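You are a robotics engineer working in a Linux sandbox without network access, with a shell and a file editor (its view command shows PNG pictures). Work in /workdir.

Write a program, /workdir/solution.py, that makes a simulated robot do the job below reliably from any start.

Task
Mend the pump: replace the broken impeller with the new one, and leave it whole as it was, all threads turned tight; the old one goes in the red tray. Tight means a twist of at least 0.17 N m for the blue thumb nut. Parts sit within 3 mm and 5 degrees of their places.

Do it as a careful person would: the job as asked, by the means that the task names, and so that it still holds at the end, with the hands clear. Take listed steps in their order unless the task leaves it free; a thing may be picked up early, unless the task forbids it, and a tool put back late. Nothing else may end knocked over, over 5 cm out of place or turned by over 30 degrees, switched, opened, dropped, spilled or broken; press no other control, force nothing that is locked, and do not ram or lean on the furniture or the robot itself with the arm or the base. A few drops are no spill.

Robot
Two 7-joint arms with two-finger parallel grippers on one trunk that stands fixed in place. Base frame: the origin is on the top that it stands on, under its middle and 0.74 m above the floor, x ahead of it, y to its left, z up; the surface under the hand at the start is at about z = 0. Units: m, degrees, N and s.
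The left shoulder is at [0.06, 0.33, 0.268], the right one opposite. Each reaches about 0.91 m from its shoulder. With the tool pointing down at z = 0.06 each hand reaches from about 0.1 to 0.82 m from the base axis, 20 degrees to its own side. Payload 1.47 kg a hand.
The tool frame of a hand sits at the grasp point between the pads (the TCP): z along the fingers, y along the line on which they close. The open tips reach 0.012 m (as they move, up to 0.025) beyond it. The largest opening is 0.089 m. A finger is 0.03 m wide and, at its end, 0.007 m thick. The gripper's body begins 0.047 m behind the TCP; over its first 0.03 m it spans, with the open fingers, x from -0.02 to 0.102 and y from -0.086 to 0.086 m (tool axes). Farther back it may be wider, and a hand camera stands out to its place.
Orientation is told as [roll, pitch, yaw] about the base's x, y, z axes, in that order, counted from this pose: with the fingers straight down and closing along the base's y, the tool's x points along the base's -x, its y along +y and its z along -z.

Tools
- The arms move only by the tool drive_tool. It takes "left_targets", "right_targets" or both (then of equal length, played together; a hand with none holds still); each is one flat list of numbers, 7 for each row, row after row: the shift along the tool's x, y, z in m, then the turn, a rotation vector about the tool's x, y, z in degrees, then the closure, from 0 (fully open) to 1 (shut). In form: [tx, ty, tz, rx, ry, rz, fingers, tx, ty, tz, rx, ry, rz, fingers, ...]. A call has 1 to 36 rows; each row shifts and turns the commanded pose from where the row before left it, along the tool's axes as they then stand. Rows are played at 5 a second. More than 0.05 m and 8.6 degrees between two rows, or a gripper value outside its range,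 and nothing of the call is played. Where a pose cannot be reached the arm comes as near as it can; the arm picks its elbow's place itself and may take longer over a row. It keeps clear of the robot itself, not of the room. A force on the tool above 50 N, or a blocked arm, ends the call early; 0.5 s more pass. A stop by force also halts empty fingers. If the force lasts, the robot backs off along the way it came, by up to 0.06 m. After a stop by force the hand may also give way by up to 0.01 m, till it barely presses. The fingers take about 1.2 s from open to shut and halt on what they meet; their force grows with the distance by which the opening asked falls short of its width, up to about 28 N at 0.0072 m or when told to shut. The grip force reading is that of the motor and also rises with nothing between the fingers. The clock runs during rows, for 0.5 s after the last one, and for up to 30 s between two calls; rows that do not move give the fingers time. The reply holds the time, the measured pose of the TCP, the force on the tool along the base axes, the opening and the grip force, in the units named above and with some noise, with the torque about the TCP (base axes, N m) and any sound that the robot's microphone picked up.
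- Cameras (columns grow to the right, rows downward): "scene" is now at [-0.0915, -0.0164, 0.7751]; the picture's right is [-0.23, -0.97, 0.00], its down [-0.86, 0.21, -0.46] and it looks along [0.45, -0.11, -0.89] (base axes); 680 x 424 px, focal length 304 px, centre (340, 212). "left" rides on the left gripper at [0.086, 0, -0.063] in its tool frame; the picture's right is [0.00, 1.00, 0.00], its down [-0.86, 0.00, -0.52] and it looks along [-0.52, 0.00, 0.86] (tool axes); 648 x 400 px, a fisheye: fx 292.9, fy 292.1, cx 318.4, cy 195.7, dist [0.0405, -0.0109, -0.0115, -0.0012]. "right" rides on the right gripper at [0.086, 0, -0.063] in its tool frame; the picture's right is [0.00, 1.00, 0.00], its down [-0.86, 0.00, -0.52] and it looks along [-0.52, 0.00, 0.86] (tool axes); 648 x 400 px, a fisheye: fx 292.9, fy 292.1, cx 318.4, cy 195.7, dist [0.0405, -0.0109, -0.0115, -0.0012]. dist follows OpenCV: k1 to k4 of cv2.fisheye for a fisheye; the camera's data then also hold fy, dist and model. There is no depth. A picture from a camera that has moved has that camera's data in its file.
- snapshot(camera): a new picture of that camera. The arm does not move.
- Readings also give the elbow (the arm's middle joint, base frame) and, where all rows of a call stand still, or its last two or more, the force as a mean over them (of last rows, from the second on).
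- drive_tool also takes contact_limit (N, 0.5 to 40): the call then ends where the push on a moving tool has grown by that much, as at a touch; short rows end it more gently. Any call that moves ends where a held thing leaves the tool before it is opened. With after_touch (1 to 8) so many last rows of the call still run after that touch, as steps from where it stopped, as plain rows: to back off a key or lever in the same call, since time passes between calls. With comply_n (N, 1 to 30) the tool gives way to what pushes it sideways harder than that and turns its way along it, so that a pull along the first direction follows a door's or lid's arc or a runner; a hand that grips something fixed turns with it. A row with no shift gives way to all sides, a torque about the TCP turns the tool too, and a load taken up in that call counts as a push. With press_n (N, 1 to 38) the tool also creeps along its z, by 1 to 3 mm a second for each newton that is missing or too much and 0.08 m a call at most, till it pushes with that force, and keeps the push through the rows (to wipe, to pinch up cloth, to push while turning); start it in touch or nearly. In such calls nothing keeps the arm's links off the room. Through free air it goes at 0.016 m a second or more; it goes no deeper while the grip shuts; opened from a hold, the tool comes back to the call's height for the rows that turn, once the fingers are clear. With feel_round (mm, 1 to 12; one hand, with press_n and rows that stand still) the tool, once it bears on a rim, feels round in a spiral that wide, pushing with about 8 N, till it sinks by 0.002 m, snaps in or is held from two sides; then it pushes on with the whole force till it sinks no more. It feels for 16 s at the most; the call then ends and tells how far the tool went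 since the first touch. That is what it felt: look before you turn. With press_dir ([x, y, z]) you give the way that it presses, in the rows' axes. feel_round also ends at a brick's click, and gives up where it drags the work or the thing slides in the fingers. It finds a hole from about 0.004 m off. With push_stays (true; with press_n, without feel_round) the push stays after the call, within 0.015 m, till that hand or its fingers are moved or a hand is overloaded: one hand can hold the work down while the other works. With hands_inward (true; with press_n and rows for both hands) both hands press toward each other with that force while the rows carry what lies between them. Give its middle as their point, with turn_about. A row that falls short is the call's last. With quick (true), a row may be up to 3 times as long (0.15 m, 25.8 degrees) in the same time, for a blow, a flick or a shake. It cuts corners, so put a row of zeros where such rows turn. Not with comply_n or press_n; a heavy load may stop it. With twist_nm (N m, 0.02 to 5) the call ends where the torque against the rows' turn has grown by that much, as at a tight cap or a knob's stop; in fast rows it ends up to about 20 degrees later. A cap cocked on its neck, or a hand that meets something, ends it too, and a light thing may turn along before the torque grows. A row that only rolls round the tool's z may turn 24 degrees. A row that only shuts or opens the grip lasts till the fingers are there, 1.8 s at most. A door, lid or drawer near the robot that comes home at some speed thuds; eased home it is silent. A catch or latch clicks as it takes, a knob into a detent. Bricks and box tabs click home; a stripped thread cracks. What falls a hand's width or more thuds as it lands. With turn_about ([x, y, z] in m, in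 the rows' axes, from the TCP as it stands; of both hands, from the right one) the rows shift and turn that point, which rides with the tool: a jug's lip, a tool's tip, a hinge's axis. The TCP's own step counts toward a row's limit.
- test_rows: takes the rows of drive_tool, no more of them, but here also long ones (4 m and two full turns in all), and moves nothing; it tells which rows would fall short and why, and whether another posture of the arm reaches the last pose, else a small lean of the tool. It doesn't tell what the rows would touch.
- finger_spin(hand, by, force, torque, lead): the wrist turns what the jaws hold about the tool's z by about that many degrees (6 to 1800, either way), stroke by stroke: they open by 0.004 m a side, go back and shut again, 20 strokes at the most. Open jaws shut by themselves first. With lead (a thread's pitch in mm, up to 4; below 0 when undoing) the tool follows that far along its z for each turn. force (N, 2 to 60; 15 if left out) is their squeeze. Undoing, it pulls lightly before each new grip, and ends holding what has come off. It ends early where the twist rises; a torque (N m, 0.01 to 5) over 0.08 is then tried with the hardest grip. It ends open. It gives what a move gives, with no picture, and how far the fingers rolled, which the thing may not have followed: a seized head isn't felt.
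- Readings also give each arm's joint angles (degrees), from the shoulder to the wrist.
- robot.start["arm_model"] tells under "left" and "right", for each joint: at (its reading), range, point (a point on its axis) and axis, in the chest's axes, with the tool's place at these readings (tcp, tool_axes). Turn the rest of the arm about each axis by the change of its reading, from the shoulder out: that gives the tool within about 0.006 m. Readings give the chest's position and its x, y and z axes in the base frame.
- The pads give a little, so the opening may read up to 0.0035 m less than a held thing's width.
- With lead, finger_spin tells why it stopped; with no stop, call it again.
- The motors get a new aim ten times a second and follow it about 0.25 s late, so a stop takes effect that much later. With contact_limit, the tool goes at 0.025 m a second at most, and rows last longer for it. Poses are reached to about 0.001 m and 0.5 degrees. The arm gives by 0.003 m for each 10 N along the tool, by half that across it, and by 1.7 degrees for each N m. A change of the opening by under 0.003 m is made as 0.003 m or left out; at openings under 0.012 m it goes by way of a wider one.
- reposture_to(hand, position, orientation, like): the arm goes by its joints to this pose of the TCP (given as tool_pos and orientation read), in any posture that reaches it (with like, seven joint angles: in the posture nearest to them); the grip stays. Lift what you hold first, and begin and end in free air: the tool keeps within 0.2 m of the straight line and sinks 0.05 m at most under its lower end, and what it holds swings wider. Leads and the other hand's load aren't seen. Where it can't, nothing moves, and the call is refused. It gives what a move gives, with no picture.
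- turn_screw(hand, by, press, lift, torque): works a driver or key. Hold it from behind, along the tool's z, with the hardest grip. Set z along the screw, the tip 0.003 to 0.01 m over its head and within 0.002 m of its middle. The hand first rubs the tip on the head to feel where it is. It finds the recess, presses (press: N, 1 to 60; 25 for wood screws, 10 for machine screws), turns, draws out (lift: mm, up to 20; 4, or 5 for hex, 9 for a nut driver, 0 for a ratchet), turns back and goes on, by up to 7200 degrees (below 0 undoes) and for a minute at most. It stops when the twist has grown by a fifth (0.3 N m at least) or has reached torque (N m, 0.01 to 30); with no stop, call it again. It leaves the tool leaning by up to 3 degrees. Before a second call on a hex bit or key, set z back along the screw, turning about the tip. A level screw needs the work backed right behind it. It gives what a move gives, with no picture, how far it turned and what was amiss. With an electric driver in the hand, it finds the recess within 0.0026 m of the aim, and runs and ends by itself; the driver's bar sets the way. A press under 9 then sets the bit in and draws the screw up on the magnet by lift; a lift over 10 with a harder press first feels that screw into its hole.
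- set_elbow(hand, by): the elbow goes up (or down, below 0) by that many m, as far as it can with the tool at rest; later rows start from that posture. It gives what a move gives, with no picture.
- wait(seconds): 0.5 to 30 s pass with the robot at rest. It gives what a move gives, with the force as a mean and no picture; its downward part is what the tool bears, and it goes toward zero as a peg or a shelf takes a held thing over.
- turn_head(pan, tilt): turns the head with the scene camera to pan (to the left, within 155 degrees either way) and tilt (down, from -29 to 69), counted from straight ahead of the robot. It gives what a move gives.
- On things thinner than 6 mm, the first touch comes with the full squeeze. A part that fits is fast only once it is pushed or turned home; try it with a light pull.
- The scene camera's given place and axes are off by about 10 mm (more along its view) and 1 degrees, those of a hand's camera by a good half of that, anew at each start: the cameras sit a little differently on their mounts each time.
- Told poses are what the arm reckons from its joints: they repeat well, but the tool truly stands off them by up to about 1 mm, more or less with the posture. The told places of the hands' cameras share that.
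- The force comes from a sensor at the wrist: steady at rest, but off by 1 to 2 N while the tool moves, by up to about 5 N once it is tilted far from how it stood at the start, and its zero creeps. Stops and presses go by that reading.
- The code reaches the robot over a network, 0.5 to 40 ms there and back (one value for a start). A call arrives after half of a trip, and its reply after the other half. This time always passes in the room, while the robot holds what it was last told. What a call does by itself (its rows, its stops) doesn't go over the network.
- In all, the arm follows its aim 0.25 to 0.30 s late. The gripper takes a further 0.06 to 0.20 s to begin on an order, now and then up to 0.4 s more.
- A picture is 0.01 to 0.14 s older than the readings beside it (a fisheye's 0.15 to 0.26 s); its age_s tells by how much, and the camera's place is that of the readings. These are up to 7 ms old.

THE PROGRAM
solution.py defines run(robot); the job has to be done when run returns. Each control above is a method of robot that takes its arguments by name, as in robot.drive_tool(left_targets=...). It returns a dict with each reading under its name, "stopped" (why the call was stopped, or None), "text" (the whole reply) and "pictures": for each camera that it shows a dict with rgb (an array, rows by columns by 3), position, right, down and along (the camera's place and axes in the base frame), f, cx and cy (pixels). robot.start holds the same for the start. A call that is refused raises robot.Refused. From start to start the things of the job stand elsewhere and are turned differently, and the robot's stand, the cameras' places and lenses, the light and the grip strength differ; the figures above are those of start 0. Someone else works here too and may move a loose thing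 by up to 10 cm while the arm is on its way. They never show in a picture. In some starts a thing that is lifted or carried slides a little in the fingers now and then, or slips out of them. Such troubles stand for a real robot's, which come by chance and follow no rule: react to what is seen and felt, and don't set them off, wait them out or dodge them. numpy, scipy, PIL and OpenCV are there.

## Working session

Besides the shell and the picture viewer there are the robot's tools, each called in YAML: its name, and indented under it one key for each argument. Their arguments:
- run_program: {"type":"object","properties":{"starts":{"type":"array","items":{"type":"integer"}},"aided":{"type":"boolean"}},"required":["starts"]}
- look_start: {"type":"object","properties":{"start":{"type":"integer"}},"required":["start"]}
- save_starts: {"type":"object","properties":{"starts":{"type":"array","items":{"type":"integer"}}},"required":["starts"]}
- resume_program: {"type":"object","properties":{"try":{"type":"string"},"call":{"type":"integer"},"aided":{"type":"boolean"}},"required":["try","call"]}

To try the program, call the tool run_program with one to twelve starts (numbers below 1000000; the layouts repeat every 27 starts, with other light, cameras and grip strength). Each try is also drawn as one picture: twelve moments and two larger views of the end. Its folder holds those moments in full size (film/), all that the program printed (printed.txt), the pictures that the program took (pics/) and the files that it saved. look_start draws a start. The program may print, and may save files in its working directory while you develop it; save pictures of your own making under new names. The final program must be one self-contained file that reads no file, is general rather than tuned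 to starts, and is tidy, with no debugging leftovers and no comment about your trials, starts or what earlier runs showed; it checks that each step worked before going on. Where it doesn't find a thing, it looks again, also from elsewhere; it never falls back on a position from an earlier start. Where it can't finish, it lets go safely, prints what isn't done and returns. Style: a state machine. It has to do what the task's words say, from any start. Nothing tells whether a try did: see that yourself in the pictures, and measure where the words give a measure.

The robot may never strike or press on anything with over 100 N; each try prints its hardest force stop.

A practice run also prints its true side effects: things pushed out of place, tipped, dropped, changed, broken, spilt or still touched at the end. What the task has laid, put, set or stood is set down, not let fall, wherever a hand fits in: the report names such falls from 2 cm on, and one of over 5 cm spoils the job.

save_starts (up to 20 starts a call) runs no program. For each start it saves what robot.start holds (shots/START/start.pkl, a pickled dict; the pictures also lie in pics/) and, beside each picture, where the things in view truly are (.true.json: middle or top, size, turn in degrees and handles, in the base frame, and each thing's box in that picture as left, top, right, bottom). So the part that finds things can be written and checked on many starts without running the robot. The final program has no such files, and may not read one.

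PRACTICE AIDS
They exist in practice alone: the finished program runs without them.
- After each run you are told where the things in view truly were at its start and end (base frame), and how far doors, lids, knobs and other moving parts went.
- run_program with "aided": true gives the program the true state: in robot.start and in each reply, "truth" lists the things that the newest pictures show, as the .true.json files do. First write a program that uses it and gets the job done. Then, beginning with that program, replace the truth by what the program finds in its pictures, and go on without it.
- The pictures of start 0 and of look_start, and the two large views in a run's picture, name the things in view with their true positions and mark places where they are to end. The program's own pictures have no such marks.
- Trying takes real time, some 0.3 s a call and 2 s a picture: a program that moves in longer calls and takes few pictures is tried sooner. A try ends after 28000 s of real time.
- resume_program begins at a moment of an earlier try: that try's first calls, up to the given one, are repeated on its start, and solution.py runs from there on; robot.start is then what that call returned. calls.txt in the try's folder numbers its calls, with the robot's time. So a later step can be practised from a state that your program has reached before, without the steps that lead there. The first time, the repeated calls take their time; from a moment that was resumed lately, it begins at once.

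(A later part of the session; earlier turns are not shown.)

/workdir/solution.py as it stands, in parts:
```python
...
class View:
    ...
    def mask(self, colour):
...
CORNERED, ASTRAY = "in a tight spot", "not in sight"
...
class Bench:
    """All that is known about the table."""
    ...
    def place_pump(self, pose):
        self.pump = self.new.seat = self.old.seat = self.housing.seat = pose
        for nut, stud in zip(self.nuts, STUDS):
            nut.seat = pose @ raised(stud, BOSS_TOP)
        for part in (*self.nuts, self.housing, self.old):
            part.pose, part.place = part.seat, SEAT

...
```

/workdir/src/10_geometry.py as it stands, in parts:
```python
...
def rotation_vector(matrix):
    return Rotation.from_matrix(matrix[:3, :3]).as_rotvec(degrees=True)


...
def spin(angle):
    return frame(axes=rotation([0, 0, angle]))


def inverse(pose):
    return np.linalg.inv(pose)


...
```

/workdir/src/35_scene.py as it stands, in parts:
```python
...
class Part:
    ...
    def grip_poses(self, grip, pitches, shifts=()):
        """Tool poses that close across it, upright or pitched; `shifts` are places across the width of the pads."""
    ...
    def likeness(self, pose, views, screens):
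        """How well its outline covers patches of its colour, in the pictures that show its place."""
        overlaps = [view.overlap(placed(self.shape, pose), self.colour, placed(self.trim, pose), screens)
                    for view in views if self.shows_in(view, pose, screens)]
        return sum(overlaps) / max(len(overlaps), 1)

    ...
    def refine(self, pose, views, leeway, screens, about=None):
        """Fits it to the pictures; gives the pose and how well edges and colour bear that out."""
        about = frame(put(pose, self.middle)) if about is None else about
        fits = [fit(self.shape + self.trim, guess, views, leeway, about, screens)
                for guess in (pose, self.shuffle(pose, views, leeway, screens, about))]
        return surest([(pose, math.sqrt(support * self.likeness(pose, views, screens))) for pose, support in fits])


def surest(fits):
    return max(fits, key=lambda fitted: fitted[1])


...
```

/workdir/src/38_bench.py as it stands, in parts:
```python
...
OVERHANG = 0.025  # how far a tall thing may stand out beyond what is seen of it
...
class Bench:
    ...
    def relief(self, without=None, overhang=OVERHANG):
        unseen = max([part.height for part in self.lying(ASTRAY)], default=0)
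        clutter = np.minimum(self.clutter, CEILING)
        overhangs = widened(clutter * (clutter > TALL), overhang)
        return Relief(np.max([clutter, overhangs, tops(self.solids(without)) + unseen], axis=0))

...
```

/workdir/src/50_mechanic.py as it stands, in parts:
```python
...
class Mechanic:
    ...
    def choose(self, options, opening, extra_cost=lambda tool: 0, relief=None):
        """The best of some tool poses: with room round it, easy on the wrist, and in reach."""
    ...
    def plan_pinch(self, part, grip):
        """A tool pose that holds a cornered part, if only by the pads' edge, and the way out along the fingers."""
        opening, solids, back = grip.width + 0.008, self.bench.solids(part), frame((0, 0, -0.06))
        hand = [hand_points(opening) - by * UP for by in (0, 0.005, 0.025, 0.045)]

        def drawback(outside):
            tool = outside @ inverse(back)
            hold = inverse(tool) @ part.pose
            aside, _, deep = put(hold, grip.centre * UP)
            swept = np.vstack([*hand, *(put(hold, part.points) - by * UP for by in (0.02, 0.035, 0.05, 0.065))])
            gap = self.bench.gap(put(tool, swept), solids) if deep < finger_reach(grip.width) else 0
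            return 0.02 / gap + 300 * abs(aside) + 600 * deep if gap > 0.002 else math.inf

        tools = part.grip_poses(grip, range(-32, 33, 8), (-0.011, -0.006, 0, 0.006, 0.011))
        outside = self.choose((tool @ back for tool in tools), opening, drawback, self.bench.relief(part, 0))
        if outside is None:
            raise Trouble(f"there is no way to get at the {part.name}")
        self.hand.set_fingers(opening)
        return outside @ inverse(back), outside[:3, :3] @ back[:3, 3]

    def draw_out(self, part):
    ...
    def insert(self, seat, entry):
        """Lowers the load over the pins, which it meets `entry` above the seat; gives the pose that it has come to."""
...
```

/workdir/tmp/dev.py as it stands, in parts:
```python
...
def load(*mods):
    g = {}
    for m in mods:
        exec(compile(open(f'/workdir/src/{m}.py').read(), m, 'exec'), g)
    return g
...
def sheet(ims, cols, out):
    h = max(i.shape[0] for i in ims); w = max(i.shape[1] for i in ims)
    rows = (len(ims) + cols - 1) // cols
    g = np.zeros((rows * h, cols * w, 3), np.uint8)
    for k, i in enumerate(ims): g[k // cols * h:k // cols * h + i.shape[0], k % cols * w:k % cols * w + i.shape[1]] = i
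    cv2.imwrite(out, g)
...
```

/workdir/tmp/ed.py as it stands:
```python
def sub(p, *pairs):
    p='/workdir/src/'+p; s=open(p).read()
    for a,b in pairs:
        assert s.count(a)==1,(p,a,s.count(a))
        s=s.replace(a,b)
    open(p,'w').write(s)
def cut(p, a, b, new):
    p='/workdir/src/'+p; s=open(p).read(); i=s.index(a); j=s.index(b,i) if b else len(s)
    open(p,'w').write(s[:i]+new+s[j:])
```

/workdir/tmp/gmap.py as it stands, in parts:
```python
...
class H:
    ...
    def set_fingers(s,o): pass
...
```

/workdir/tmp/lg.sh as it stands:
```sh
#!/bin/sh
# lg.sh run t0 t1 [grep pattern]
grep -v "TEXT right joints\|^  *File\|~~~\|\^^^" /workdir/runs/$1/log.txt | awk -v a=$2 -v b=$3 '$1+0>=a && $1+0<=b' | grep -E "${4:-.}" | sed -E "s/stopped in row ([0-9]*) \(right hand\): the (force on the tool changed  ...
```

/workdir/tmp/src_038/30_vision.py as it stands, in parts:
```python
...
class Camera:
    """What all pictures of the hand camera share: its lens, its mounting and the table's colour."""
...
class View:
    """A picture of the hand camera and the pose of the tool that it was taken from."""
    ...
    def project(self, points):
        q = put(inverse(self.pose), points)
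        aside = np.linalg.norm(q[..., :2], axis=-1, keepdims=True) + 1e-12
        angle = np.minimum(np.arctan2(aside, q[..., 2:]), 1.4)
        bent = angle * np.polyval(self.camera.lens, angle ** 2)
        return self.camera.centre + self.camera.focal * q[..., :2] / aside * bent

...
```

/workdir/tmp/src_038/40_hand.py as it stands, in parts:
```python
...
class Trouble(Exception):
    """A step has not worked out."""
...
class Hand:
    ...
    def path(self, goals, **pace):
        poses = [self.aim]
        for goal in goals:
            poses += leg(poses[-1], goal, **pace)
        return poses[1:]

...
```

```bash
cd /workdir; sh tmp/lg.sh 040_start165 482 526 | cut -c1-150; sh tmp/lg.sh 041_start169 400 428 | cut -c1-150; grep -n "^5[012][0-9]\|^[0-9]* 5[12][0-9]\." runs/040_start165/calls.txt | head -3; ls runs/040_start165/film
```

```text
 483.2 #279 d8 [235.6,-28.2,219.3] [0.1,0.0,-119.9] F [-0.2,0.2,-0.1] Tz 0.01 gap 0.0321 J [25,12,-10] 
 484.2 look 56 [235.8,-28.1,219.8] w-0 lean[-0.0,-0.1]
 484.2 choose [236.1,-28.0,220.0] w-60 lean[0.0,-0.0]
 487.0 #283 d10 [236.0,-27.9,219.6] [0.3,0.1,-60.1] F [-0.2,0.0,-0.6] Tz 0.0 gap 0.0321 J [15,7,-66] 
 488.1 look 57 [236.0,-27.8,219.8] w-60 lean[0.2,-0.2]
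 488.1 locate nut n2 0.80 [236.0,-28.2,0.0] yaw-0.0 tilt0.0 err[-1.0,-0.2,-0.5] tt0 ty-61
 488.1 choose [247.3,-8.7,88.1] w-0 lean[-13.9,8.0]
 500.1 #287 d1 [236.0,-27.8,219.8] [0.3,0.1,-60.1] F [-0.3,0.1,-0.5] Tz 0.01 gap 0.0321 J [15,7,-66] 
 500.1 choose [256.0,-62.8,80.4] w114 lean[0.0,-0.0]
 506.1 #289 d26 [256.2,-62.9,80.4] [0.3,-0.1,119.8] F [-0.5,0.1,-0.9] Tz 0.0 gap 0.0321 J [53,23,97] 
 507.1 #290 set_e 0 {'hand': 'right','by': 0.3} [256.0,-63.0,80.1] [0.2,-0.1,120.0] F [-0.2,0.2,-0.4] Tz 0.0 gap 0.0321 J [38,14,103] 
 508.1 look 58 [256.1,-62.9,80.3] w114 lean[0.0,0.1]
 508.1 recognise nut n1 0.88 [236.1,-27.9,0.1] yaw-20.0 tilt0.0 err[-0.9,0.1,-0.4] tt0 ty-61
 513.5 #293 d22 [248.1,-9.6,88.1] [-0.1,-16.2,-139.8] F [-0.1,0.0,-0.9] Tz 0.0 gap 0.0321 J [23,3,15] 
 514.5 look 59 [248.3,-9.7,88.3] w19 lean[-10.2,12.3]
 514.5 recognise nut n2 0.87 [236.2,-28.1,0.3] yaw-20.0 tilt0.0 err[-0.8,-0.1,-0.2] tt0 ty-61
 515.6 #296 d1 [249.3,-10.2,88.2] [-0.1,-16.0,-139.9] F [-0.3,0.0,-0.5] Tz 0.01 gap 0.0321 J [23,3,15] 
 518.8 #297 d13 {c5.0} [240.9,-24.9,30.6] [0.0,-15.8,-139.9] F [-0.7,0.0,-0.2] Tz 0.02 gap 0.0321 J [22,0,17] 
 519.8 look 60 [241.1,-24.6,30.9] w19 lean[-10.2,12.2]
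 519.8 recognise nut n1 0.72 [236.1,-28.3,0.7] yaw-20.0 tilt0.0 err[-0.9,-0.3,0.2] tt0 ty-61
 522.0 #300 d1 [241.1,-24.4,30.9] [0.0,-16.0,-139.9] F [-0.6,-0.3,2.2] Tz 0.0 gap 0.0243 J [22,0,17] 
 522.0 take nut [2.5,-0.0,31.1]
 525.5 #301 d15 {c12} [248.8,-10.2,88.3] [0.0,-16.0,-140.0] F [0.0,0.2,-1.0] Tz -0.01 gap 0.0243 J [23,3,16] 
 401.4 #246 d1 [349.6,163.0,219.9] [0.1,0.0,-74.9] F [-0.5,0.0,-0.1] Tz 0.0 gap 0.0324 J [-6,2,-47] 
 401.4 choose [348.9,163.1,81.1] w-15 lean[0.0,-0.0]
 403.4 #248 d7 [349.2,163.6,81.5] [-0.1,0.0,-105.3] F [-0.2,0.3,0.2] Tz 0.0 gap 0.0324 J [-10,7,-20] 
 404.4 look 49 [348.9,163.2,81.3] w-15 lean[0.0,0.1]
 404.4 recognise nut n1 0.92 [348.9,163.1,0.1] yaw-5.0 tilt0.0 err[-0.1,-0.9,-0.4] tt0 ty-1
 409.5 #251 d22 [372.4,138.3,299.8] [0.1,-23.9,130.2] F [-0.4,0.0,0.1] Tz -0.02 gap 0.0324 J [-24,30,86] 
 417.3 #252 d36 {c5.0} [372.2,138.6,120.3] [0.0,-23.9,130.3] F [-0.4,0.0,0.3] Tz -0.02 gap 0.0324 J [-21,41,72] 
 419.2 #253 d7 {c5.0} [374.3,140.9,96.3] [-0.7,-23.9,130.7] F [-0.3,-0.3,-0.7] Tz -0.03 gap 0.0324 J [-20,43,70] STOP7 as was asked; the commanded p
 419.2 !! corner something is in the way of the hand
 426.1 #255 d26 [361.7,-379.2,359.3] [-0.1,0.5,-179.9] F [-0.4,0.1,-0.1] Tz 0.0 gap 0.0324 J [-37,-27,22] 
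 427.1 look 50 [361.7,-378.8,359.3] w-9 lean[0.1,-0.5]
293:293 513.5 s drive_tool
294:294 514.5 s wait
295:295 514.5 s snapshot
00_0s.png
01_28s.png
02_71s.png
03_94s.png
04_123s.png
05_158s.png
06_208s.png
07_258s.png
08_326s.png
09_426s.png
10_564s.png
11_689s.png
```

```bash
cd /workdir; python3 - <<'E'
import sys; sys.path.insert(0,'tmp')
from ed import *
sub('35_scene.py',('''        return surest([(pose, math.sqrt(support * self.likeness(pose, views, screens))) for pose, support in fits])
''','''        best, score = surest([(to, math.sqrt(support * self.likeness(to, views, screens))) for to, support in fits])
        unseen_turn = 0 if self.period else rotation_vector(inverse(pose) @ best)[2]
        return best @ spin(-unseen_turn), score
'''))
sub('50_mechanic.py',('''        tools = part.grip_poses(grip, range(-32, 33, 8), (-0.011, -0.006, 0, 0.006, 0.011))
        outside = self.choose((tool @ back for tool in tools), opening, drawback, self.bench.relief(part, 0))
        if outside is None:
            raise Trouble(f"there is no way to get at the {part.name}")
        self.hand.set_fingers(opening)
        return outside @ inverse(back), outside[:3, :3] @ back[:3, 3]
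''','''        tools = [tool @ back for tool in part.grip_poses(grip, range(-32, 33, 8), (-0.011, -0.006, 0, 0.006, 0.011))]
        for overhang in (OVERHANG, 0):
            outside = self.choose(tools, opening, drawback, self.bench.relief(part, overhang))
            if outside is not None:
                self.hand.set_fingers(opening)
                return outside @ inverse(back), outside[:3, :3] @ back[:3, 3]
        raise Trouble(f"there is no way to get at the {part.name}")
'''))
E
mv src/95_exp.py tmp/95_exp_corner.py; ./build.sh; awk 'length>120{print FILENAME": "FNR": "length}' src/[1-8]*.py
```

```text
1807 solution.py
```

run_program:
  starts: [184,185,186,187,188,189,190,191,192,193,194,195]
  aided: true

```text
start 184: the program ran to its end; ended at 816 s after 460 calls; force stops 0; side effects: none; picture: runs/042_start184/film.png
truly, at the start (base frame, m): new impeller middle [0.28, -0.207, 0.012], turned -46.0 degrees; pump housing middle [0.21, -0.047, 0.103], turned -90.0 degrees; blue thumb nut middle [0.21, -0.103, 0.113], turned -90.0 degrees; blue thumb nut middle [0.253, -0.02, 0.113], turned -90.0 degrees; blue thumb nut middle [0.167, -0.02, 0.113], turned -90.0 degrees; broken impeller middle [0.21, -0.05, 0.086], turned -90.0 degrees; red tray inside top [0.289, -0.341, 0.004], turned 149.0 degrees; pump leaflet middle [0.538, -0.294, 0.133], turned -95.0 degrees; red tray middle [0.289, -0.341, 0.013], turned 149.0 degrees
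truly, at the end (base frame, m): new impeller middle [0.21, -0.05, 0.086], turned 0.0 degrees; pump housing middle [0.209, -0.048, 0.103], turned -90.0 degrees; blue thumb nut middle [0.21, -0.103, 0.113], turned -100.0 degrees; blue thumb nut middle [0.253, -0.02, 0.113], turned -99.0 degrees; blue thumb nut middle [0.167, -0.02, 0.113], turned -7.0 degrees; broken impeller middle [0.289, -0.342, 0.016], turned -164.0 degrees; red tray inside top [0.289, -0.341, 0.004], turned 149.0 degrees; pump leaflet middle [0.538, -0.294, 0.133], turned -95.0 degrees; red tray middle [0.289, -0.341, 0.013], turned 149.0 degrees
The pump is mended.
end 815.9

start 185: the program ran to its end; ended at 1005 s after 532 calls; force stops 0; side effects: none; picture: runs/042_start185/film.png
truly, at the start (base frame, m): new impeller middle [0.165, 0.054, 0.012], turned -158.0 degrees; pump housing middle [0.26, 0.053, 0.103], turned -90.0 degrees; blue thumb nut middle [0.26, -0.003, 0.113], turned -90.0 degrees; blue thumb nut middle [0.303, 0.081, 0.113], turned -90.0 degrees; blue thumb nut middle [0.217, 0.08, 0.113], turned -90.0 degrees; broken impeller middle [0.26, 0.05, 0.086], turned -90.0 degrees; red tray inside top [0.226, -0.317, 0.004], turned -60.0 degrees; pump leaflet middle [0.558, -0.206, 0.133], turned -102.0 degrees; red tray middle [0.226, -0.317, 0.013], turned -60.0 degrees
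truly, at the end (base frame, m): new impeller middle [0.26, 0.05, 0.086], turned -180.0 degrees; pump housing middle [0.26, 0.053, 0.103], turned -90.0 degrees; blue thumb nut middle [0.26, -0.003, 0.113], turned -37.0 degrees; blue thumb nut middle [0.303, 0.081, 0.113], turned -93.0 degrees; blue thumb nut middle [0.217, 0.08, 0.113], turned -107.0 degrees; broken impeller middle [0.237, -0.341, 0.016], turned -155.0 degrees; red tray inside top [0.226, -0.317, 0.004], turned -60.0 degrees; pump leaflet middle [0.558, -0.206, 0.133], turned -102.0 degrees; red tray middle [0.226, -0.317, 0.013], turned -60.0 degrees
The pump is mended.
end 1004.9

start 186: the program ran to its end; ended at 1370 s after 643 calls; force stops 0; side effects: none; picture: runs/042_start186/film.png
truly, at the start (base frame, m): new impeller middle [0.398, 0.018, 0.012], turned 7.0 degrees; pump housing middle [0.26, 0.053, 0.103], turned -90.0 degrees; blue thumb nut middle [0.26, -0.003, 0.113], turned -90.0 degrees; blue thumb nut middle [0.303, 0.081, 0.113], turned -90.0 degrees; blue thumb nut middle [0.217, 0.08, 0.113], turned -90.0 degrees; broken impeller middle [0.26, 0.05, 0.086], turned -90.0 degrees; red tray inside top [0.273, -0.413, 0.004], turned -83.0 degrees; pump leaflet middle [0.517, -0.248, 0.133], turned -83.0 degrees; red tray middle [0.273, -0.413, 0.013], turned -83.0 degrees
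truly, at the end (base frame, m): new impeller middle [0.26, 0.05, 0.086], turned 90.0 degrees; pump housing middle [0.26, 0.053, 0.103], turned -90.0 degrees; blue thumb nut middle [0.26, -0.003, 0.113], turned -53.0 degrees; blue thumb nut middle [0.303, 0.081, 0.113], turned 43.0 degrees; blue thumb nut middle [0.217, 0.08, 0.113], turned -65.0 degrees; broken impeller middle [0.274, -0.414, 0.016], turned 179.0 degrees; red tray inside top [0.273, -0.413, 0.004], turned -83.0 degrees; pump leaflet middle [0.517, -0.248, 0.133], turned -83.0 degrees
While taking a nut off: stopped in row 19 (right hand): the held thing left the tool; the commanded pose is now the measured one
While taking the housing off: stopped in row 5 (right hand): the held thing left the tool; the commanded pose is now the measured one
While looking for a part: the housing is not to be found
The pump is mended.
end 1369.5

start 187: the program ran to its end; ended at 864 s after 477 calls; force stops 0; side effects: none; picture: runs/042_start187/film.png
truly, at the start (base frame, m): new impeller middle [0.386, -0.153, 0.012], turned 85.0 degrees; pump housing middle [0.147, -0.062, 0.103], turned -45.0 degrees; blue thumb nut middle [0.186, -0.101, 0.113], turned -45.0 degrees; blue thumb nut middle [0.158, -0.011, 0.113], turned -45.0 degrees; blue thumb nut middle [0.096, -0.073, 0.113], turned -45.0 degrees; broken impeller middle [0.148, -0.064, 0.086], turned -45.0 degrees; red tray inside top [0.362, -0.423, 0.004], turned -31.0 degrees; pump leaflet middle [0.53, -0.04, 0.133], turned -54.0 degrees; red tray middle [0.362, -0.423, 0.013], turned -31.0 degrees
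truly, at the end (base frame, m): new impeller middle [0.149, -0.063, 0.086], turned -135.0 degrees; pump housing middle [0.147, -0.061, 0.103], turned -45.0 degrees; blue thumb nut middle [0.186, -0.101, 0.113], turned -52.0 degrees; blue thumb nut middle [0.158, -0.011, 0.113], turned -18.0 degrees; blue thumb nut middle [0.096, -0.073, 0.113], turned -43.0 degrees; broken impeller middle [0.363, -0.423, 0.016], turned -104.0 degrees; red tray inside top [0.362, -0.423, 0.004], turned -31.0 degrees; pump leaflet middle [0.53, -0.04, 0.133], turned -54.0 degrees
While putting the housing back: the housing is not where it was seen
The pump is mended.
end 864.0

start 188: the program ran to its end; ended at 889 s after 480 calls; force stops 0; side effects: none; picture: runs/042_start188/film.png
truly, at the start (base frame, m): new impeller middle [0.372, -0.018, 0.012], turned -62.0 degrees; pump housing middle [0.26, 0.053, 0.103], turned -90.0 degrees; blue thumb nut middle [0.26, -0.003, 0.113], turned -90.0 degrees; blue thumb nut middle [0.303, 0.081, 0.113], turned -90.0 degrees; blue thumb nut middle [0.217, 0.08, 0.113], turned -90.0 degrees; broken impeller middle [0.26, 0.05, 0.086], turned -90.0 degrees; red tray inside top [0.23, -0.249, 0.004], turned -84.0 degrees; pump leaflet middle [0.551, -0.213, 0.133], turned -82.0 degrees; red tray middle [0.23, -0.249, 0.013], turned -84.0 degrees
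truly, at the end (base frame, m): new impeller middle [0.26, 0.051, 0.086], turned -90.0 degrees; pump housing middle [0.26, 0.053, 0.103], turned -90.0 degrees; blue thumb nut middle [0.26, -0.003, 0.113], turned -2.0 degrees; blue thumb nut middle [0.303, 0.081, 0.113], turned -91.0 degrees; blue thumb nut middle [0.217, 0.08, 0.113], turned -26.0 degrees; broken impeller middle [0.231, -0.249, 0.016], turned -148.0 degrees; red tray inside top [0.23, -0.249, 0.004], turned -84.0 degrees; pump leaflet middle [0.551, -0.213, 0.133], turned -82.0 degrees; red tray middle [0.23, -0.249, 0.013], turned -84.0 degrees
The pump is mended.
end 889.1

start 189: the program ran to its end; ended at 961 s after 521 calls; force stops 0; side effects: none; picture: runs/042_start189/film.png
truly, at the start (base frame, m): new impeller middle [0.352, -0.229, 0.012], turned -42.0 degrees; pump housing middle [0.26, 0.053, 0.103], turned -90.0 degrees; blue thumb nut middle [0.26, -0.003, 0.113], turned -90.0 degrees; blue thumb nut middle [0.303, 0.081, 0.113], turned -90.0 degrees; blue thumb nut middle [0.217, 0.08, 0.113], turned -90.0 degrees; broken impeller middle [0.26, 0.05, 0.086], turned -90.0 degrees; red tray inside top [0.317, -0.353, 0.004], turned -84.0 degrees; pump leaflet middle [0.526, -0.242, 0.133], turned -98.0 degrees; red tray middle [0.317, -0.353, 0.013], turned -84.0 degrees
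truly, at the end (base frame, m): new impeller middle [0.26, 0.05, 0.086], turned -90.0 degrees; pump housing middle [0.26, 0.052, 0.103], turned -90.0 degrees; blue thumb nut middle [0.26, -0.003, 0.113], turned -27.0 degrees; blue thumb nut middle [0.303, 0.081, 0.113], turned -108.0 degrees; blue thumb nut middle [0.217, 0.08, 0.113], turned -109.0 degrees; broken impeller middle [0.317, -0.354, 0.016], turned 156.0 degrees; red tray inside top [0.317, -0.353, 0.004], turned -84.0 degrees; pump leaflet middle [0.526, -0.242, 0.133], turned -98.0 degrees; red tray middle [0.317, -0.353, 0.013], turned -84.0 degrees
While putting a nut on its stud: the nut is not where it was seen
The pump is mended.
end 961.1

start 190: the program ran to its end; ended at 843 s after 462 calls; force stops 0; side effects: none; picture: runs/042_start190/film.png
truly, at the start (base frame, m): new impeller middle [0.206, -0.24, 0.012], turned 46.0 degrees; pump housing middle [0.26, 0.053, 0.103], turned -90.0 degrees; blue thumb nut middle [0.26, -0.003, 0.113], turned -90.0 degrees; blue thumb nut middle [0.303, 0.08, 0.113], turned -90.0 degrees; blue thumb nut middle [0.217, 0.08, 0.113], turned -90.0 degrees; broken impeller middle [0.26, 0.05, 0.086], turned -90.0 degrees; red tray inside top [0.246, -0.373, 0.004], turned -72.0 degrees; pump leaflet middle [0.465, -0.267, 0.133], turned -93.0 degrees; red tray middle [0.246, -0.373, 0.013], turned -72.0 degrees
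truly, at the end (base frame, m): new impeller middle [0.261, 0.05, 0.086], turned 90.0 degrees; pump housing middle [0.26, 0.053, 0.103], turned -90.0 degrees; blue thumb nut middle [0.26, -0.003, 0.113], turned -91.0 degrees; blue thumb nut middle [0.303, 0.08, 0.113], turned -104.0 degrees; blue thumb nut middle [0.217, 0.08, 0.113], turned -44.0 degrees; broken impeller middle [0.246, -0.372, 0.016], turned 135.0 degrees; red tray inside top [0.246, -0.373, 0.004], turned -72.0 degrees; pump leaflet middle [0.465, -0.267, 0.133], turned -93.0 degrees; red tray middle [0.246, -0.373, 0.013], turned -72.0 degrees
The pump is mended.
end 843.2

start 191: the program ran to its end; ended at 854 s after 490 calls; force stops 0; side effects: none; picture: runs/042_start191/film.png
truly, at the start (base frame, m): new impeller middle [0.256, 0.027, 0.012], turned -135.0 degrees; pump housing middle [0.16, 0.003, 0.103], turned -90.0 degrees; blue thumb nut middle [0.16, -0.053, 0.113], turned -90.0 degrees; blue thumb nut middle [0.203, 0.03, 0.113], turned -90.0 degrees; blue thumb nut middle [0.117, 0.03, 0.113], turned -90.0 degrees; broken impeller middle [0.16, 0.0, 0.086], turned -90.0 degrees; red tray inside top [0.055, -0.185, 0.004], turned -106.0 degrees; pump leaflet middle [0.416, -0.275, 0.133], turned -87.0 degrees
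truly, at the end (base frame, m): new impeller middle [0.16, 0.0, 0.086], turned -90.0 degrees; pump housing middle [0.16, 0.003, 0.103], turned -90.0 degrees; blue thumb nut middle [0.16, -0.053, 0.113], turned -94.0 degrees; blue thumb nut middle [0.203, 0.03, 0.113], turned -95.0 degrees; blue thumb nut middle [0.117, 0.03, 0.113], turned 35.0 degrees; broken impeller middle [0.056, -0.185, 0.016], turned -84.0 degrees; red tray inside top [0.055, -0.185, 0.004], turned -106.0 degrees; pump leaflet middle [0.416, -0.275, 0.133], turned -87.0 degrees
The pump is mended.
end 854.1

start 192: the program ran to its end; ended at 846 s after 455 calls; force stops 0; side effects: none; picture: runs/042_start192/film.png
truly, at the start (base frame, m): new impeller middle [0.261, -0.184, 0.012], turned -11.0 degrees; pump housing middle [0.147, -0.062, 0.103], turned -45.0 degrees; blue thumb nut middle [0.186, -0.101, 0.113], turned -45.0 degrees; blue thumb nut middle [0.158, -0.011, 0.113], turned -45.0 degrees; blue thumb nut middle [0.096, -0.073, 0.113], turned -45.0 degrees; broken impeller middle [0.148, -0.064, 0.086], turned -45.0 degrees; red tray inside top [0.36, -0.446, 0.004], turned -58.0 degrees; pump leaflet middle [0.487, -0.081, 0.133], turned -56.0 degrees; red tray middle [0.36, -0.446, 0.013], turned -58.0 degrees
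truly, at the end (base frame, m): new impeller middle [0.148, -0.063, 0.086], turned 135.0 degrees; pump housing middle [0.147, -0.062, 0.103], turned -45.0 degrees; blue thumb nut middle [0.186, -0.101, 0.113], turned -2.0 degrees; blue thumb nut middle [0.158, -0.011, 0.113], turned 7.0 degrees; blue thumb nut middle [0.096, -0.073, 0.113], turned -18.0 degrees; broken impeller middle [0.36, -0.447, 0.016], turned -139.0 degrees; red tray inside top [0.36, -0.446, 0.004], turned -58.0 degrees; pump leaflet middle [0.487, -0.081, 0.133], turned -56.0 degrees
The pump is mended.
end 846.1

start 193: the program ran to its end; ended at 830 s after 464 calls; force stops 0; side effects: none; picture: runs/042_start193/film.png
truly, at the start (base frame, m): new impeller middle [0.315, 0.089, 0.012], turned -99.0 degrees; pump housing middle [0.21, 0.103, 0.103], turned -90.0 degrees; blue thumb nut middle [0.21, 0.047, 0.113], turned -90.0 degrees; blue thumb nut middle [0.253, 0.13, 0.113], turned -90.0 degrees; blue thumb nut middle [0.167, 0.13, 0.113], turned -90.0 degrees; broken impeller middle [0.21, 0.1, 0.086], turned -90.0 degrees; red tray inside top [0.125, -0.139, 0.004], turned 19.0 degrees; pump leaflet middle [0.415, -0.201, 0.133], turned -99.0 degrees; pencil case middle [0.536, 0.525, 0.03], turned -83.0 degrees; red tray middle [0.125, -0.139, 0.013], turned 19.0 degrees
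truly, at the end (base frame, m): new impeller middle [0.21, 0.101, 0.086], turned -90.0 degrees; pump housing middle [0.21, 0.103, 0.103], turned -90.0 degrees; blue thumb nut middle [0.21, 0.047, 0.113], turned -35.0 degrees; blue thumb nut middle [0.253, 0.13, 0.113], turned -126.0 degrees; blue thumb nut middle [0.167, 0.13, 0.113], turned 9.0 degrees; broken impeller middle [0.148, -0.131, 0.016], turned -90.0 degrees; red tray inside top [0.125, -0.139, 0.004], turned 19.0 degrees; pump leaflet middle [0.415, -0.201, 0.133], turned -99.0 degrees; red tray middle [0.125, -0.139, 0.013], turned 19.0 degrees
The pump is mended.
end 829.7

start 194: the program ran to its end; ended at 3079 s after 701 calls; force stops 0; side effects: none; picture: runs/042_start194/film.png
truly, at the start (base frame, m): new impeller middle [0.235, -0.218, 0.012], turned 46.0 degrees; pump housing middle [0.147, -0.062, 0.103], turned -45.0 degrees; blue thumb nut middle [0.186, -0.101, 0.113], turned -45.0 degrees; blue thumb nut middle [0.158, -0.011, 0.113], turned -45.0 degrees; blue thumb nut middle [0.096, -0.073, 0.113], turned -45.0 degrees; broken impeller middle [0.148, -0.064, 0.086], turned -45.0 degrees; red tray inside top [0.297, -0.398, 0.004], turned 170.0 degrees; pump leaflet middle [0.503, -0.088, 0.133], turned -43.0 degrees; red tray middle [0.297, -0.398, 0.013], turned 170.0 degrees
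truly, at the end (base frame, m): new impeller middle [0.235, -0.218, 0.012], turned 46.0 degrees; pump housing middle [0.201, -0.114, 0.102], turned -38.0 degrees; blue thumb nut middle [0.313, -0.238, 0.008], turned -30.0 degrees; blue thumb nut middle [0.185, 0.103, 0.008], turned 15.0 degrees; blue thumb nut middle [0.345, -0.299, 0.008], turned -51.0 degrees; broken impeller middle [0.148, -0.064, 0.086], turned -45.0 degrees; red tray inside top [0.297, -0.398, 0.004], turned 170.0 degrees; pump leaflet middle [0.503, -0.088, 0.133], turned -43.0 degrees; red tray middle [0.297, -0.398, 0.013], turned 170.0 degrees
While taking the housing off: stopped in row 6 (right hand): the held thing left the tool; the commanded pose is now the measured one
While looking for a part: the housing is not to be found
While looking for a part: the housing is not to be found
While looking for a part: the housing is not to be found
While looking for a part: the housing is not to be found
While looking for a part: the housing is not to be found
While looking for a part: the housing is not to be found
While looking for a part: the housing is not to be found
While looking for a part: the housing is not to be found
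While looking for a part: the housing is not to be found
While looking for a part: something is in the way of the hand
While looking for a part: the housing is not to be found
While looking for a part: the housing is not to be found
Not done: nut lying loose, not on its seat; nut lying loose, not on its seat; nut lying loose, not on its seat; housing not in sight, not on its seat; old impeller on its seat, not in the tray; new impeller lying loose, not on its seat; nut not tightened; nut not tightened; nut not tightened.
end 3079.2

start 195: the program ran to its end; ended at 870 s after 488 calls; force stops 0; side effects: none; picture: runs/042_start195/film.png
truly, at the start (base frame, m): new impeller middle [0.122, 0.14, 0.012], turned 32.0 degrees; pump housing middle [0.21, 0.103, 0.103], turned -90.0 degrees; blue thumb nut middle [0.21, 0.047, 0.113], turned -90.0 degrees; blue thumb nut middle [0.253, 0.13, 0.113], turned -90.0 degrees; blue thumb nut middle [0.167, 0.13, 0.113], turned -90.0 degrees; broken impeller middle [0.21, 0.1, 0.086], turned -90.0 degrees; red tray inside top [0.205, -0.203, 0.004], turned -168.0 degrees; pump leaflet middle [0.462, -0.132, 0.133], turned -86.0 degrees
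truly, at the end (base frame, m): new impeller middle [0.21, 0.101, 0.086], turned 0.0 degrees; pump housing middle [0.209, 0.103, 0.103], turned -90.0 degrees; blue thumb nut middle [0.21, 0.047, 0.113], turned -35.0 degrees; blue thumb nut middle [0.253, 0.13, 0.113], turned -51.0 degrees; blue thumb nut middle [0.167, 0.13, 0.113], turned -38.0 degrees; broken impeller middle [0.23, -0.199, 0.016], turned 169.0 degrees; red tray inside top [0.205, -0.203, 0.004], turned -168.0 degrees; pump leaflet middle [0.462, -0.132, 0.133], turned -86.0 degrees; red tray middle [0.205, -0.203, 0.013], turned -168.0 degrees
The pump is mended.
end 870.1
```

```bash
cd /workdir; grep -n "next_state -> REMOVE_HOUSING" runs/042_start194/log.txt runs/042_start186/log.txt; t=$(grep "next_state -> REMOVE_HOUSING" runs/042_start194/log.txt | head -1 | awk '{print $1}'); sh tmp/lg.sh 042_start194 $t $(python3 -c "print($t+130)") | grep -v "set_e\|choose" | cut -c1-150 | awk 'NR<12 || !/ d[0-9]/' | head -50
```

```text
runs/042_start194/log.txt:153: 324.6 next_state -> REMOVE_HOUSING call 160
runs/042_start186/log.txt:247: 493.1 next_state -> REMOVE_HOUSING call 251
 324.6 look 16 [344.2,-300.9,62.4] w-68 lean[0.0,-0.0]
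 324.6 recognise nut n1 0.84 [344.3,-299.9,0.0] yaw38.4 tilt0.0 err[-0.7,-0.9,-0.5] tt0 ty-51
 324.6 next_state -> REMOVE_HOUSING call 160
 326.4 #162 d1 [344.2,-300.8,63.2] [0.0,0.0,-105.8] F [-0.3,0.0,-0.1] Tz -0.01 gap 0.05 J [-22,-12,-60] 
 329.6 #163 d13 [147.8,-63.4,164.3] [0.1,0.1,-90.1] F [-0.3,-0.2,-0.3] Tz -0.01 gap 0.05 J [15,10,-26] 
 331.5 #164 d7 {c5.0} [148.3,-63.4,134.1] [0.1,0.1,-90.1] F [-0.2,-0.3,-0.2] Tz -0.01 gap 0.05 J [16,11,-26] 
 333.4 #165 d1 [148.3,-63.5,134.1] [0.1,0.1,-90.1] F [-0.4,-0.1,-0.2] Tz -0.01 gap 0.0336 J [16,11,-26] 
 333.4 take housing [-0.2,-0.1,60.1]
 336.4 #166 d12 {c12} [148.2,-63.6,179.5] [0.1,0.1,-90.1] F [-0.5,-0.3,-0.7] Tz -0.01 gap 0.0336 J [14,10,-27] 
 338.2 #168 d21 [219.0,-162.8,191.5] [-0.1,0.4,-111.5] F [-0.2,-0.3,-0.2] Tz -0.02 gap 0.0256 J [3,3,-25] STOP6 held thing left the tool; the 
 338.2 !! remove_housing: STOP6 held thing left the tool; the 
 343.2 look 17 [289.9,-380.2,360.2] w-58 lean[-0.1,0.1]
 347.1 look 18 [290.3,-139.7,360.3] w-6 lean[-0.1,0.1]
 350.5 look 19 [230.8,60.1,360.0] w-18 lean[0.1,-0.1]
 350.5 recognise nut n3 0.85 [313.0,-238.1,-0.2] yaw-175.4 tilt0.0 err[-0.0,-0.1,-0.7] tt0 ty-30
 350.5 recognise nut n3 0.86 [184.6,103.2,-0.1] yaw-2.2 tilt0.0 err[-0.4,0.2,-0.6] tt0 ty15
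 350.5 recognise nut n3 0.86 [344.3,-299.7,0.2] yaw38.4 tilt0.0 err[-0.7,-0.7,-0.3] tt0 ty-51
 350.5 recognise new impeller n3 0.80 [234.7,-218.5,0.2] yaw45.4 tilt0.0 err[-0.3,-0.5,-0.3] tt0 ty46
 350.5 recognise tray n3 0.78 [297.3,-397.6,-0.4] yaw170.7 tilt0.0 truth none
 350.5 next_state -> SEARCH call 178
 356.3 look 20 [219.0,-162.4,220.5] w-13 lean[-0.1,0.1]
 360.1 look 21 [219.0,-162.6,220.0] w46 lean[0.0,-0.1]
 360.1 locate housing n2 0.41 [213.7,-86.5,62.0] yaw44.6 tilt79.0 err[-13.5,11.8,-37.4] tt48 ty-36
 392.8 look 22 [339.4,-162.8,219.7] w46 lean[0.1,-0.0]
 392.8 locate housing n3 0.42 [168.2,-96.1,74.6] yaw-57.4 tilt75.6 err[-9.5,3.9,-17.3] tt48 ty-36
 426.8 look 23 [219.3,-42.4,220.1] w1 lean[-0.1,-0.1]
 426.8 locate housing n4 0.39 [194.6,-137.2,81.4] yaw63.0 tilt89.5 err[-7.1,4.9,-17.3] tt48 ty-36
```

```bash
cd /workdir; sh tmp/lg.sh 042_start186 0 2000 "!!|locate housing|next_state|STOP|left the tool" | cut -c1-150 | head -48
```

```text
 7.7 next_state -> SURVEY call 4
 44.4 next_state -> REMOVE_NUT call 44
 142.0 next_state -> REMOVE_NUT call 82
 221.2 #113 d20 [394.8,117.4,65.4] [0.2,0.1,-116.0] F [-0.1,0.5,0.6] Tz -0.02 gap 0.0161 J [18,-13,-2] STOP19 held thing left the tool; the 
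 221.2 !! remove_nut: STOP19 held thing left the tool; the 
 235.7 next_state -> SEARCH call 123
 264.2 next_state -> SET_RIGHT call 139
 358.1 next_state -> SET_RIGHT call 183
 407.3 next_state -> REMOVE_NUT call 213
 493.1 next_state -> REMOVE_HOUSING call 251
 506.1 #259 d14 [274.0,-43.2,192.7] [0.0,0.2,-74.5] F [0.4,0.8,0.3] Tz -0.02 gap 0.0253 J [28,12,-62] STOP5 held thing left the tool; the 
 506.1 !! remove_housing: STOP5 held thing left the tool; the 
 521.6 next_state -> SEARCH call 270
 530.3 locate housing n2 0.41 [261.2,-6.7,71.4] yaw-119.8 tilt0.4 err[-3.4,2.7,-2.3] tt6 ty-120
 563.5 locate housing n3 0.56 [264.1,-6.0,74.1] yaw-120.3 tilt6.4 err[0.4,0.4,0.3] tt6 ty-120
 601.3 locate housing n5 0.43 [261.8,-10.1,75.5] yaw-119.8 tilt3.7 err[-1.0,-1.1,1.6] tt6 ty-120
 633.7 locate housing n6 0.43 [261.8,-10.1,75.5] yaw-119.8 tilt3.7 err[-1.0,-1.1,1.6] tt6 ty-120
 666.9 locate housing n7 0.43 [261.8,-10.1,75.5] yaw-119.8 tilt3.7 err[-1.0,-1.1,1.6] tt6 ty-120
 700.1 locate housing n8 0.43 [261.8,-10.1,75.5] yaw-119.8 tilt3.7 err[-1.0,-1.1,1.6] tt6 ty-120
 741.3 locate housing n11 0.43 [226.3,13.2,14.8] yaw120.5 tilt0.0 err[-38.1,17.6,-59.0] tt6 ty-120
 741.3 !! search: the housing is not to be found
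 784.7 next_state -> SEARCH call 321
 793.2 locate housing n2 0.61 [264.3,-7.2,75.8] yaw-120.0 tilt3.6 err[0.1,0.6,2.1] tt6 ty-120
 829.9 locate housing n4 0.63 [264.4,-6.1,74.2] yaw-120.2 tilt5.7 err[0.2,0.7,0.5] tt6 ty-120
 829.9 next_state -> SET_RIGHT call 337
 896.5 next_state -> SCRAP_OLD call 362
 919.5 next_state -> FIT_NEW call 377
 952.6 next_state -> FIT_HOUSING call 402
 986.2 next_state -> PLACE_NUT call 427
1014.6 next_state -> RUN_DOWN call 452
1090.1 next_state -> PLACE_NUT call 481
1117.2 next_state -> RUN_DOWN call 506
1196.0 next_state -> PLACE_NUT call 535
1224.1 next_state -> RUN_DOWN call 561
1305.2 next_state -> TIGHTEN call 590
1321.7 next_state -> TIGHTEN call 604
1335.6 next_state -> TIGHTEN call 617
1348.0 next_state -> INSPECT call 629
1363.2 next_state -> FINISH call 641
```

```bash
cd /workdir; python3 - <<'E'
import pickle,sys,cv2,numpy as np
sys.path.insert(0,'tmp')
from dev import sheet
ims=[]
for run,ks in (('042_start194',(20,21,23)),('042_start186',None)):
    log=pickle.load(open(f'runs/{run}/log.pkl','rb'))
    if ks is None: ks=[i for i,d in enumerate(log) if 525<d['t']<602][1:4:1]
    for k in ks:
        d=log[k]; im=np.asarray(d['pic']['rgb'])[...,::-1].astype(np.uint8)
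        from solution import *
        cam=Camera(d['pic'],d['tool']); cam.mount=d['mount']; v=View(cam,d['pic'],d['tool'],d['gap'])
        t=d['truth']; t=t['things'] if isinstance(t,dict) else t
        c=[o for o in t if o['name']=='pump housing'][0]; print(run,k,c['centre'],c['tilt'],c['yaw'])
        u,w=v.project(np.array(c['centre'])).astype(int); u=np.clip(u,105,540); w=np.clip(w,105,295)
        ims.append(cv2.resize(np.ascontiguousarray(im[w-105:w+105,u-105:u+105]),None,fx=2,fy=2,interpolation=cv2.INTER_CUBIC))
sheet(ims,3,'tmp/o.png')
E
```

```text
<function run at 0x7fadb7b9aa20> 20 [0.202, -0.113, 0.102] 48 -36.0
<function run at 0x7fadb7b9aa20> 21 [0.202, -0.113, 0.102] 48 -36.0
<function run at 0x7fadb7b9aa20> 23 [0.202, -0.113, 0.102] 48 -36.0
<function run at 0x7fadb7b9aa20> 40 [0.266, -0.007, 0.103] 6 -120.0
<function run at 0x7fadb7b9aa20> 41 [0.266, -0.007, 0.103] 6 -120.0
<function run at 0x7fadb7b9aa20> 42 [0.266, -0.007, 0.103] 6 -120.0
```

View /workdir/tmp/o.png

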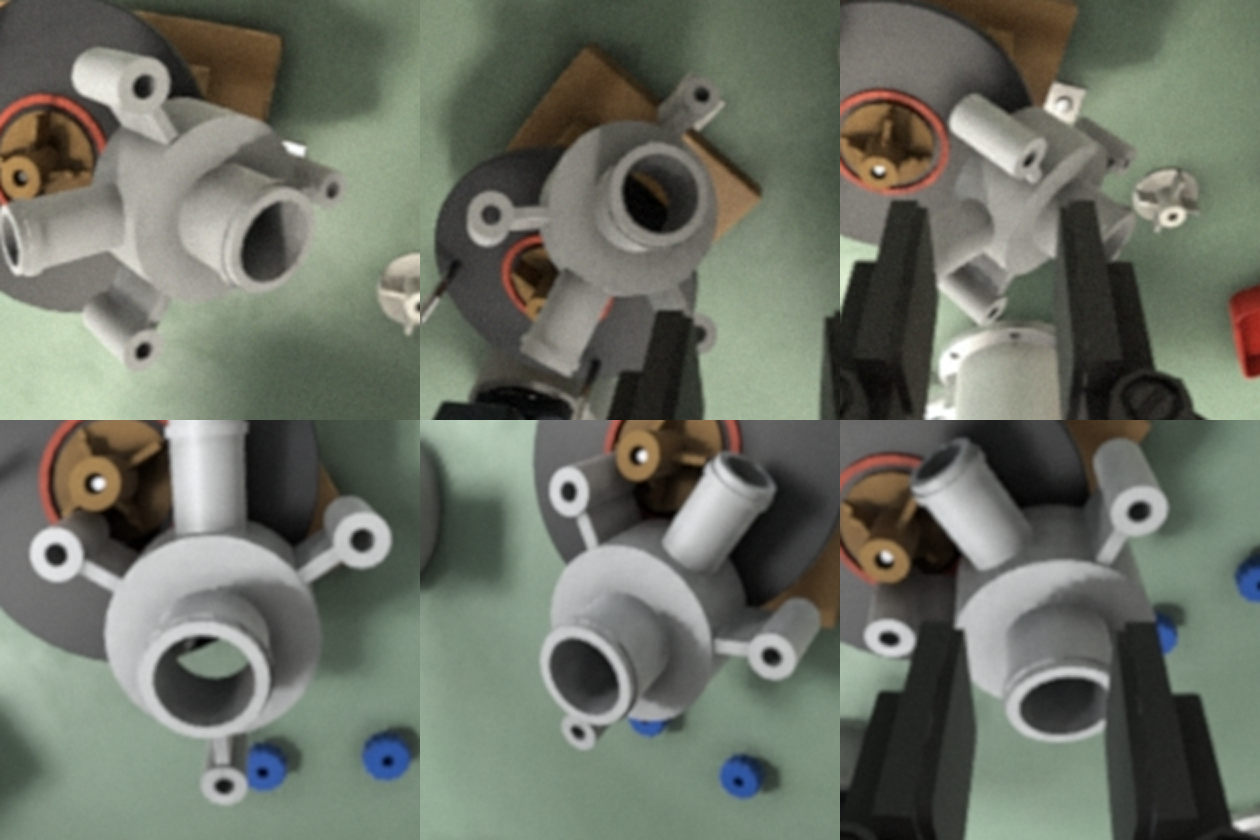

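```bash
cd /workdir; cat tmp/cls.py | head -40; cat > tmp/hl.py <<'E'
import pickle,sys,time
sys.path.insert(0,'/workdir/tmp'); sys.path.insert(0,'/workdir')
from dev import sheet
from solution import *
def load(name,ks,idx=3):
    log=pickle.load(open(f'/workdir/runs/{name}/log.pkl','rb')); d=log[ks[-1]]
    cam=Camera(d['pic'],d['tool']); cam.mount=d['mount']; cam.table=d['table']
    views=[View(cam,log[k]['pic'],log[k]['tool'],log[k]['gap']) for k in ks]
    b=Bench(); b.place_pump(d['pump']); b.clutter=d['clutter'].astype(float)
    for p,(pose,place) in zip(b.parts,d['parts']): p.pose,p.place=pose,place
    part=b.parts[idx]; part.place=ASTRAY
    t=d['truth']; t=t['things'] if isinstance(t,dict) else t
    key={'nut':'blue thumb nut','housing':'pump housing','old impeller':'broken impeller'}.get(part.name,part.name)
    c=[o for o in t if o['name']==key]
    return b,part,views,(c[0] if c else None)
if __name__=='__main__':
    ims=[]
    for name,ks in (('042_start194',(20,21,23)),('042_start186',(39,40,41))):
        b,part,views,c=load(name,ks); print({k:c[k] for k in c if k not in('box',)})
        for v in views:
            u,w=v.project(np.array(c['centre'])).astype(int); u=np.clip(u,105,540); w=np.clip(w,105,295)
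            im=v.rgb[...,::-1].copy(); im[v.mask('pale')]*=(1.6,0.9,0.6); im[v.mask('bright')]=im[v.mask('bright')]*(0.3,1,2.2)
            ims.append(cv2.resize(np.clip(im[w-105:w+105,u-105:u+105],0,255).astype(np.uint8),None,fx=1.6,fy=1.6))
    sheet(ims,3,'/workdir/tmp/o.png')
E
python3 tmp/hl.py
```

```text
import sys,re,time; sys.path.insert(0,'tmp')
from t7 import *
import pickle
cases=[]
for run in sys.argv[1:]:
    last=None; L=open(f'runs/{run}/log.txt').read().split('\n')
    for l in L:
        m=re.match(r'\s*([\d.]+) look (\d+) ',l)
        if m: last=int(m[2])
        m=re.match(r'\s*([\d.]+) locate (nut|new impeller) n(\d+) ([\d.]+) (.*)',l)
        if m and int(m[3])==2 and (m[2]!="nut" or "NUT" in __import__("os").environ) and re.search(r'tt(\d+)',l) and int(re.search(r'tt(\d+)',l)[1])>0:
            cases.append((run,last,m[2],float(m[4]),l))
for run,k,name,sc,l in cases:
    b,V,log=W(run,k); p=b.nuts[0] if name=='nut' else b.new
    p.place=ASTRAY; t=time.time()
    r=b.locate(p,[V[k-1],V[k]])
    key={'nut':'blue thumb nut'}.get(name,name)
    c=[o for e in (log[k],log[k-1]) for o in things(e) if o['name']==key and 'centre' in o]
    mid=put(r[0],(0,0,p.height/2)) if r[0] is not None else np.zeros(3)
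    o=min(c,key=lambda o:np.linalg.norm(mid-o['centre']))
    print(run[-3:],k,name[:3],'was %.2f %5s'%(sc,re.search(r'tilt([\d.]+)',l)[1]),'| now %.2f tilt %.0f true %d'%(r[1],tilt(r[0]) if r[0] is not None else -1,o['tilt']),'err %.1f'%(1000*np.linalg.norm(mid-o['centre'])),'%.1fs'%(time.time()-t),flush=True)
{'name': 'pump housing', 'centre': [0.202, -0.113, 0.102], 'size': [0.127, 0.103, 0.058], 'yaw': -36.0, 'tilt': 48, 'foot_top_z': [0.032, 0.171]}
{'name': 'pump housing', 'centre': [0.266, -0.007, 0.103], 'size': [0.127, 0.103, 0.058], 'yaw': -120.0, 'tilt': 6, 'foot_top_z': [0.066, 0.14]}
```

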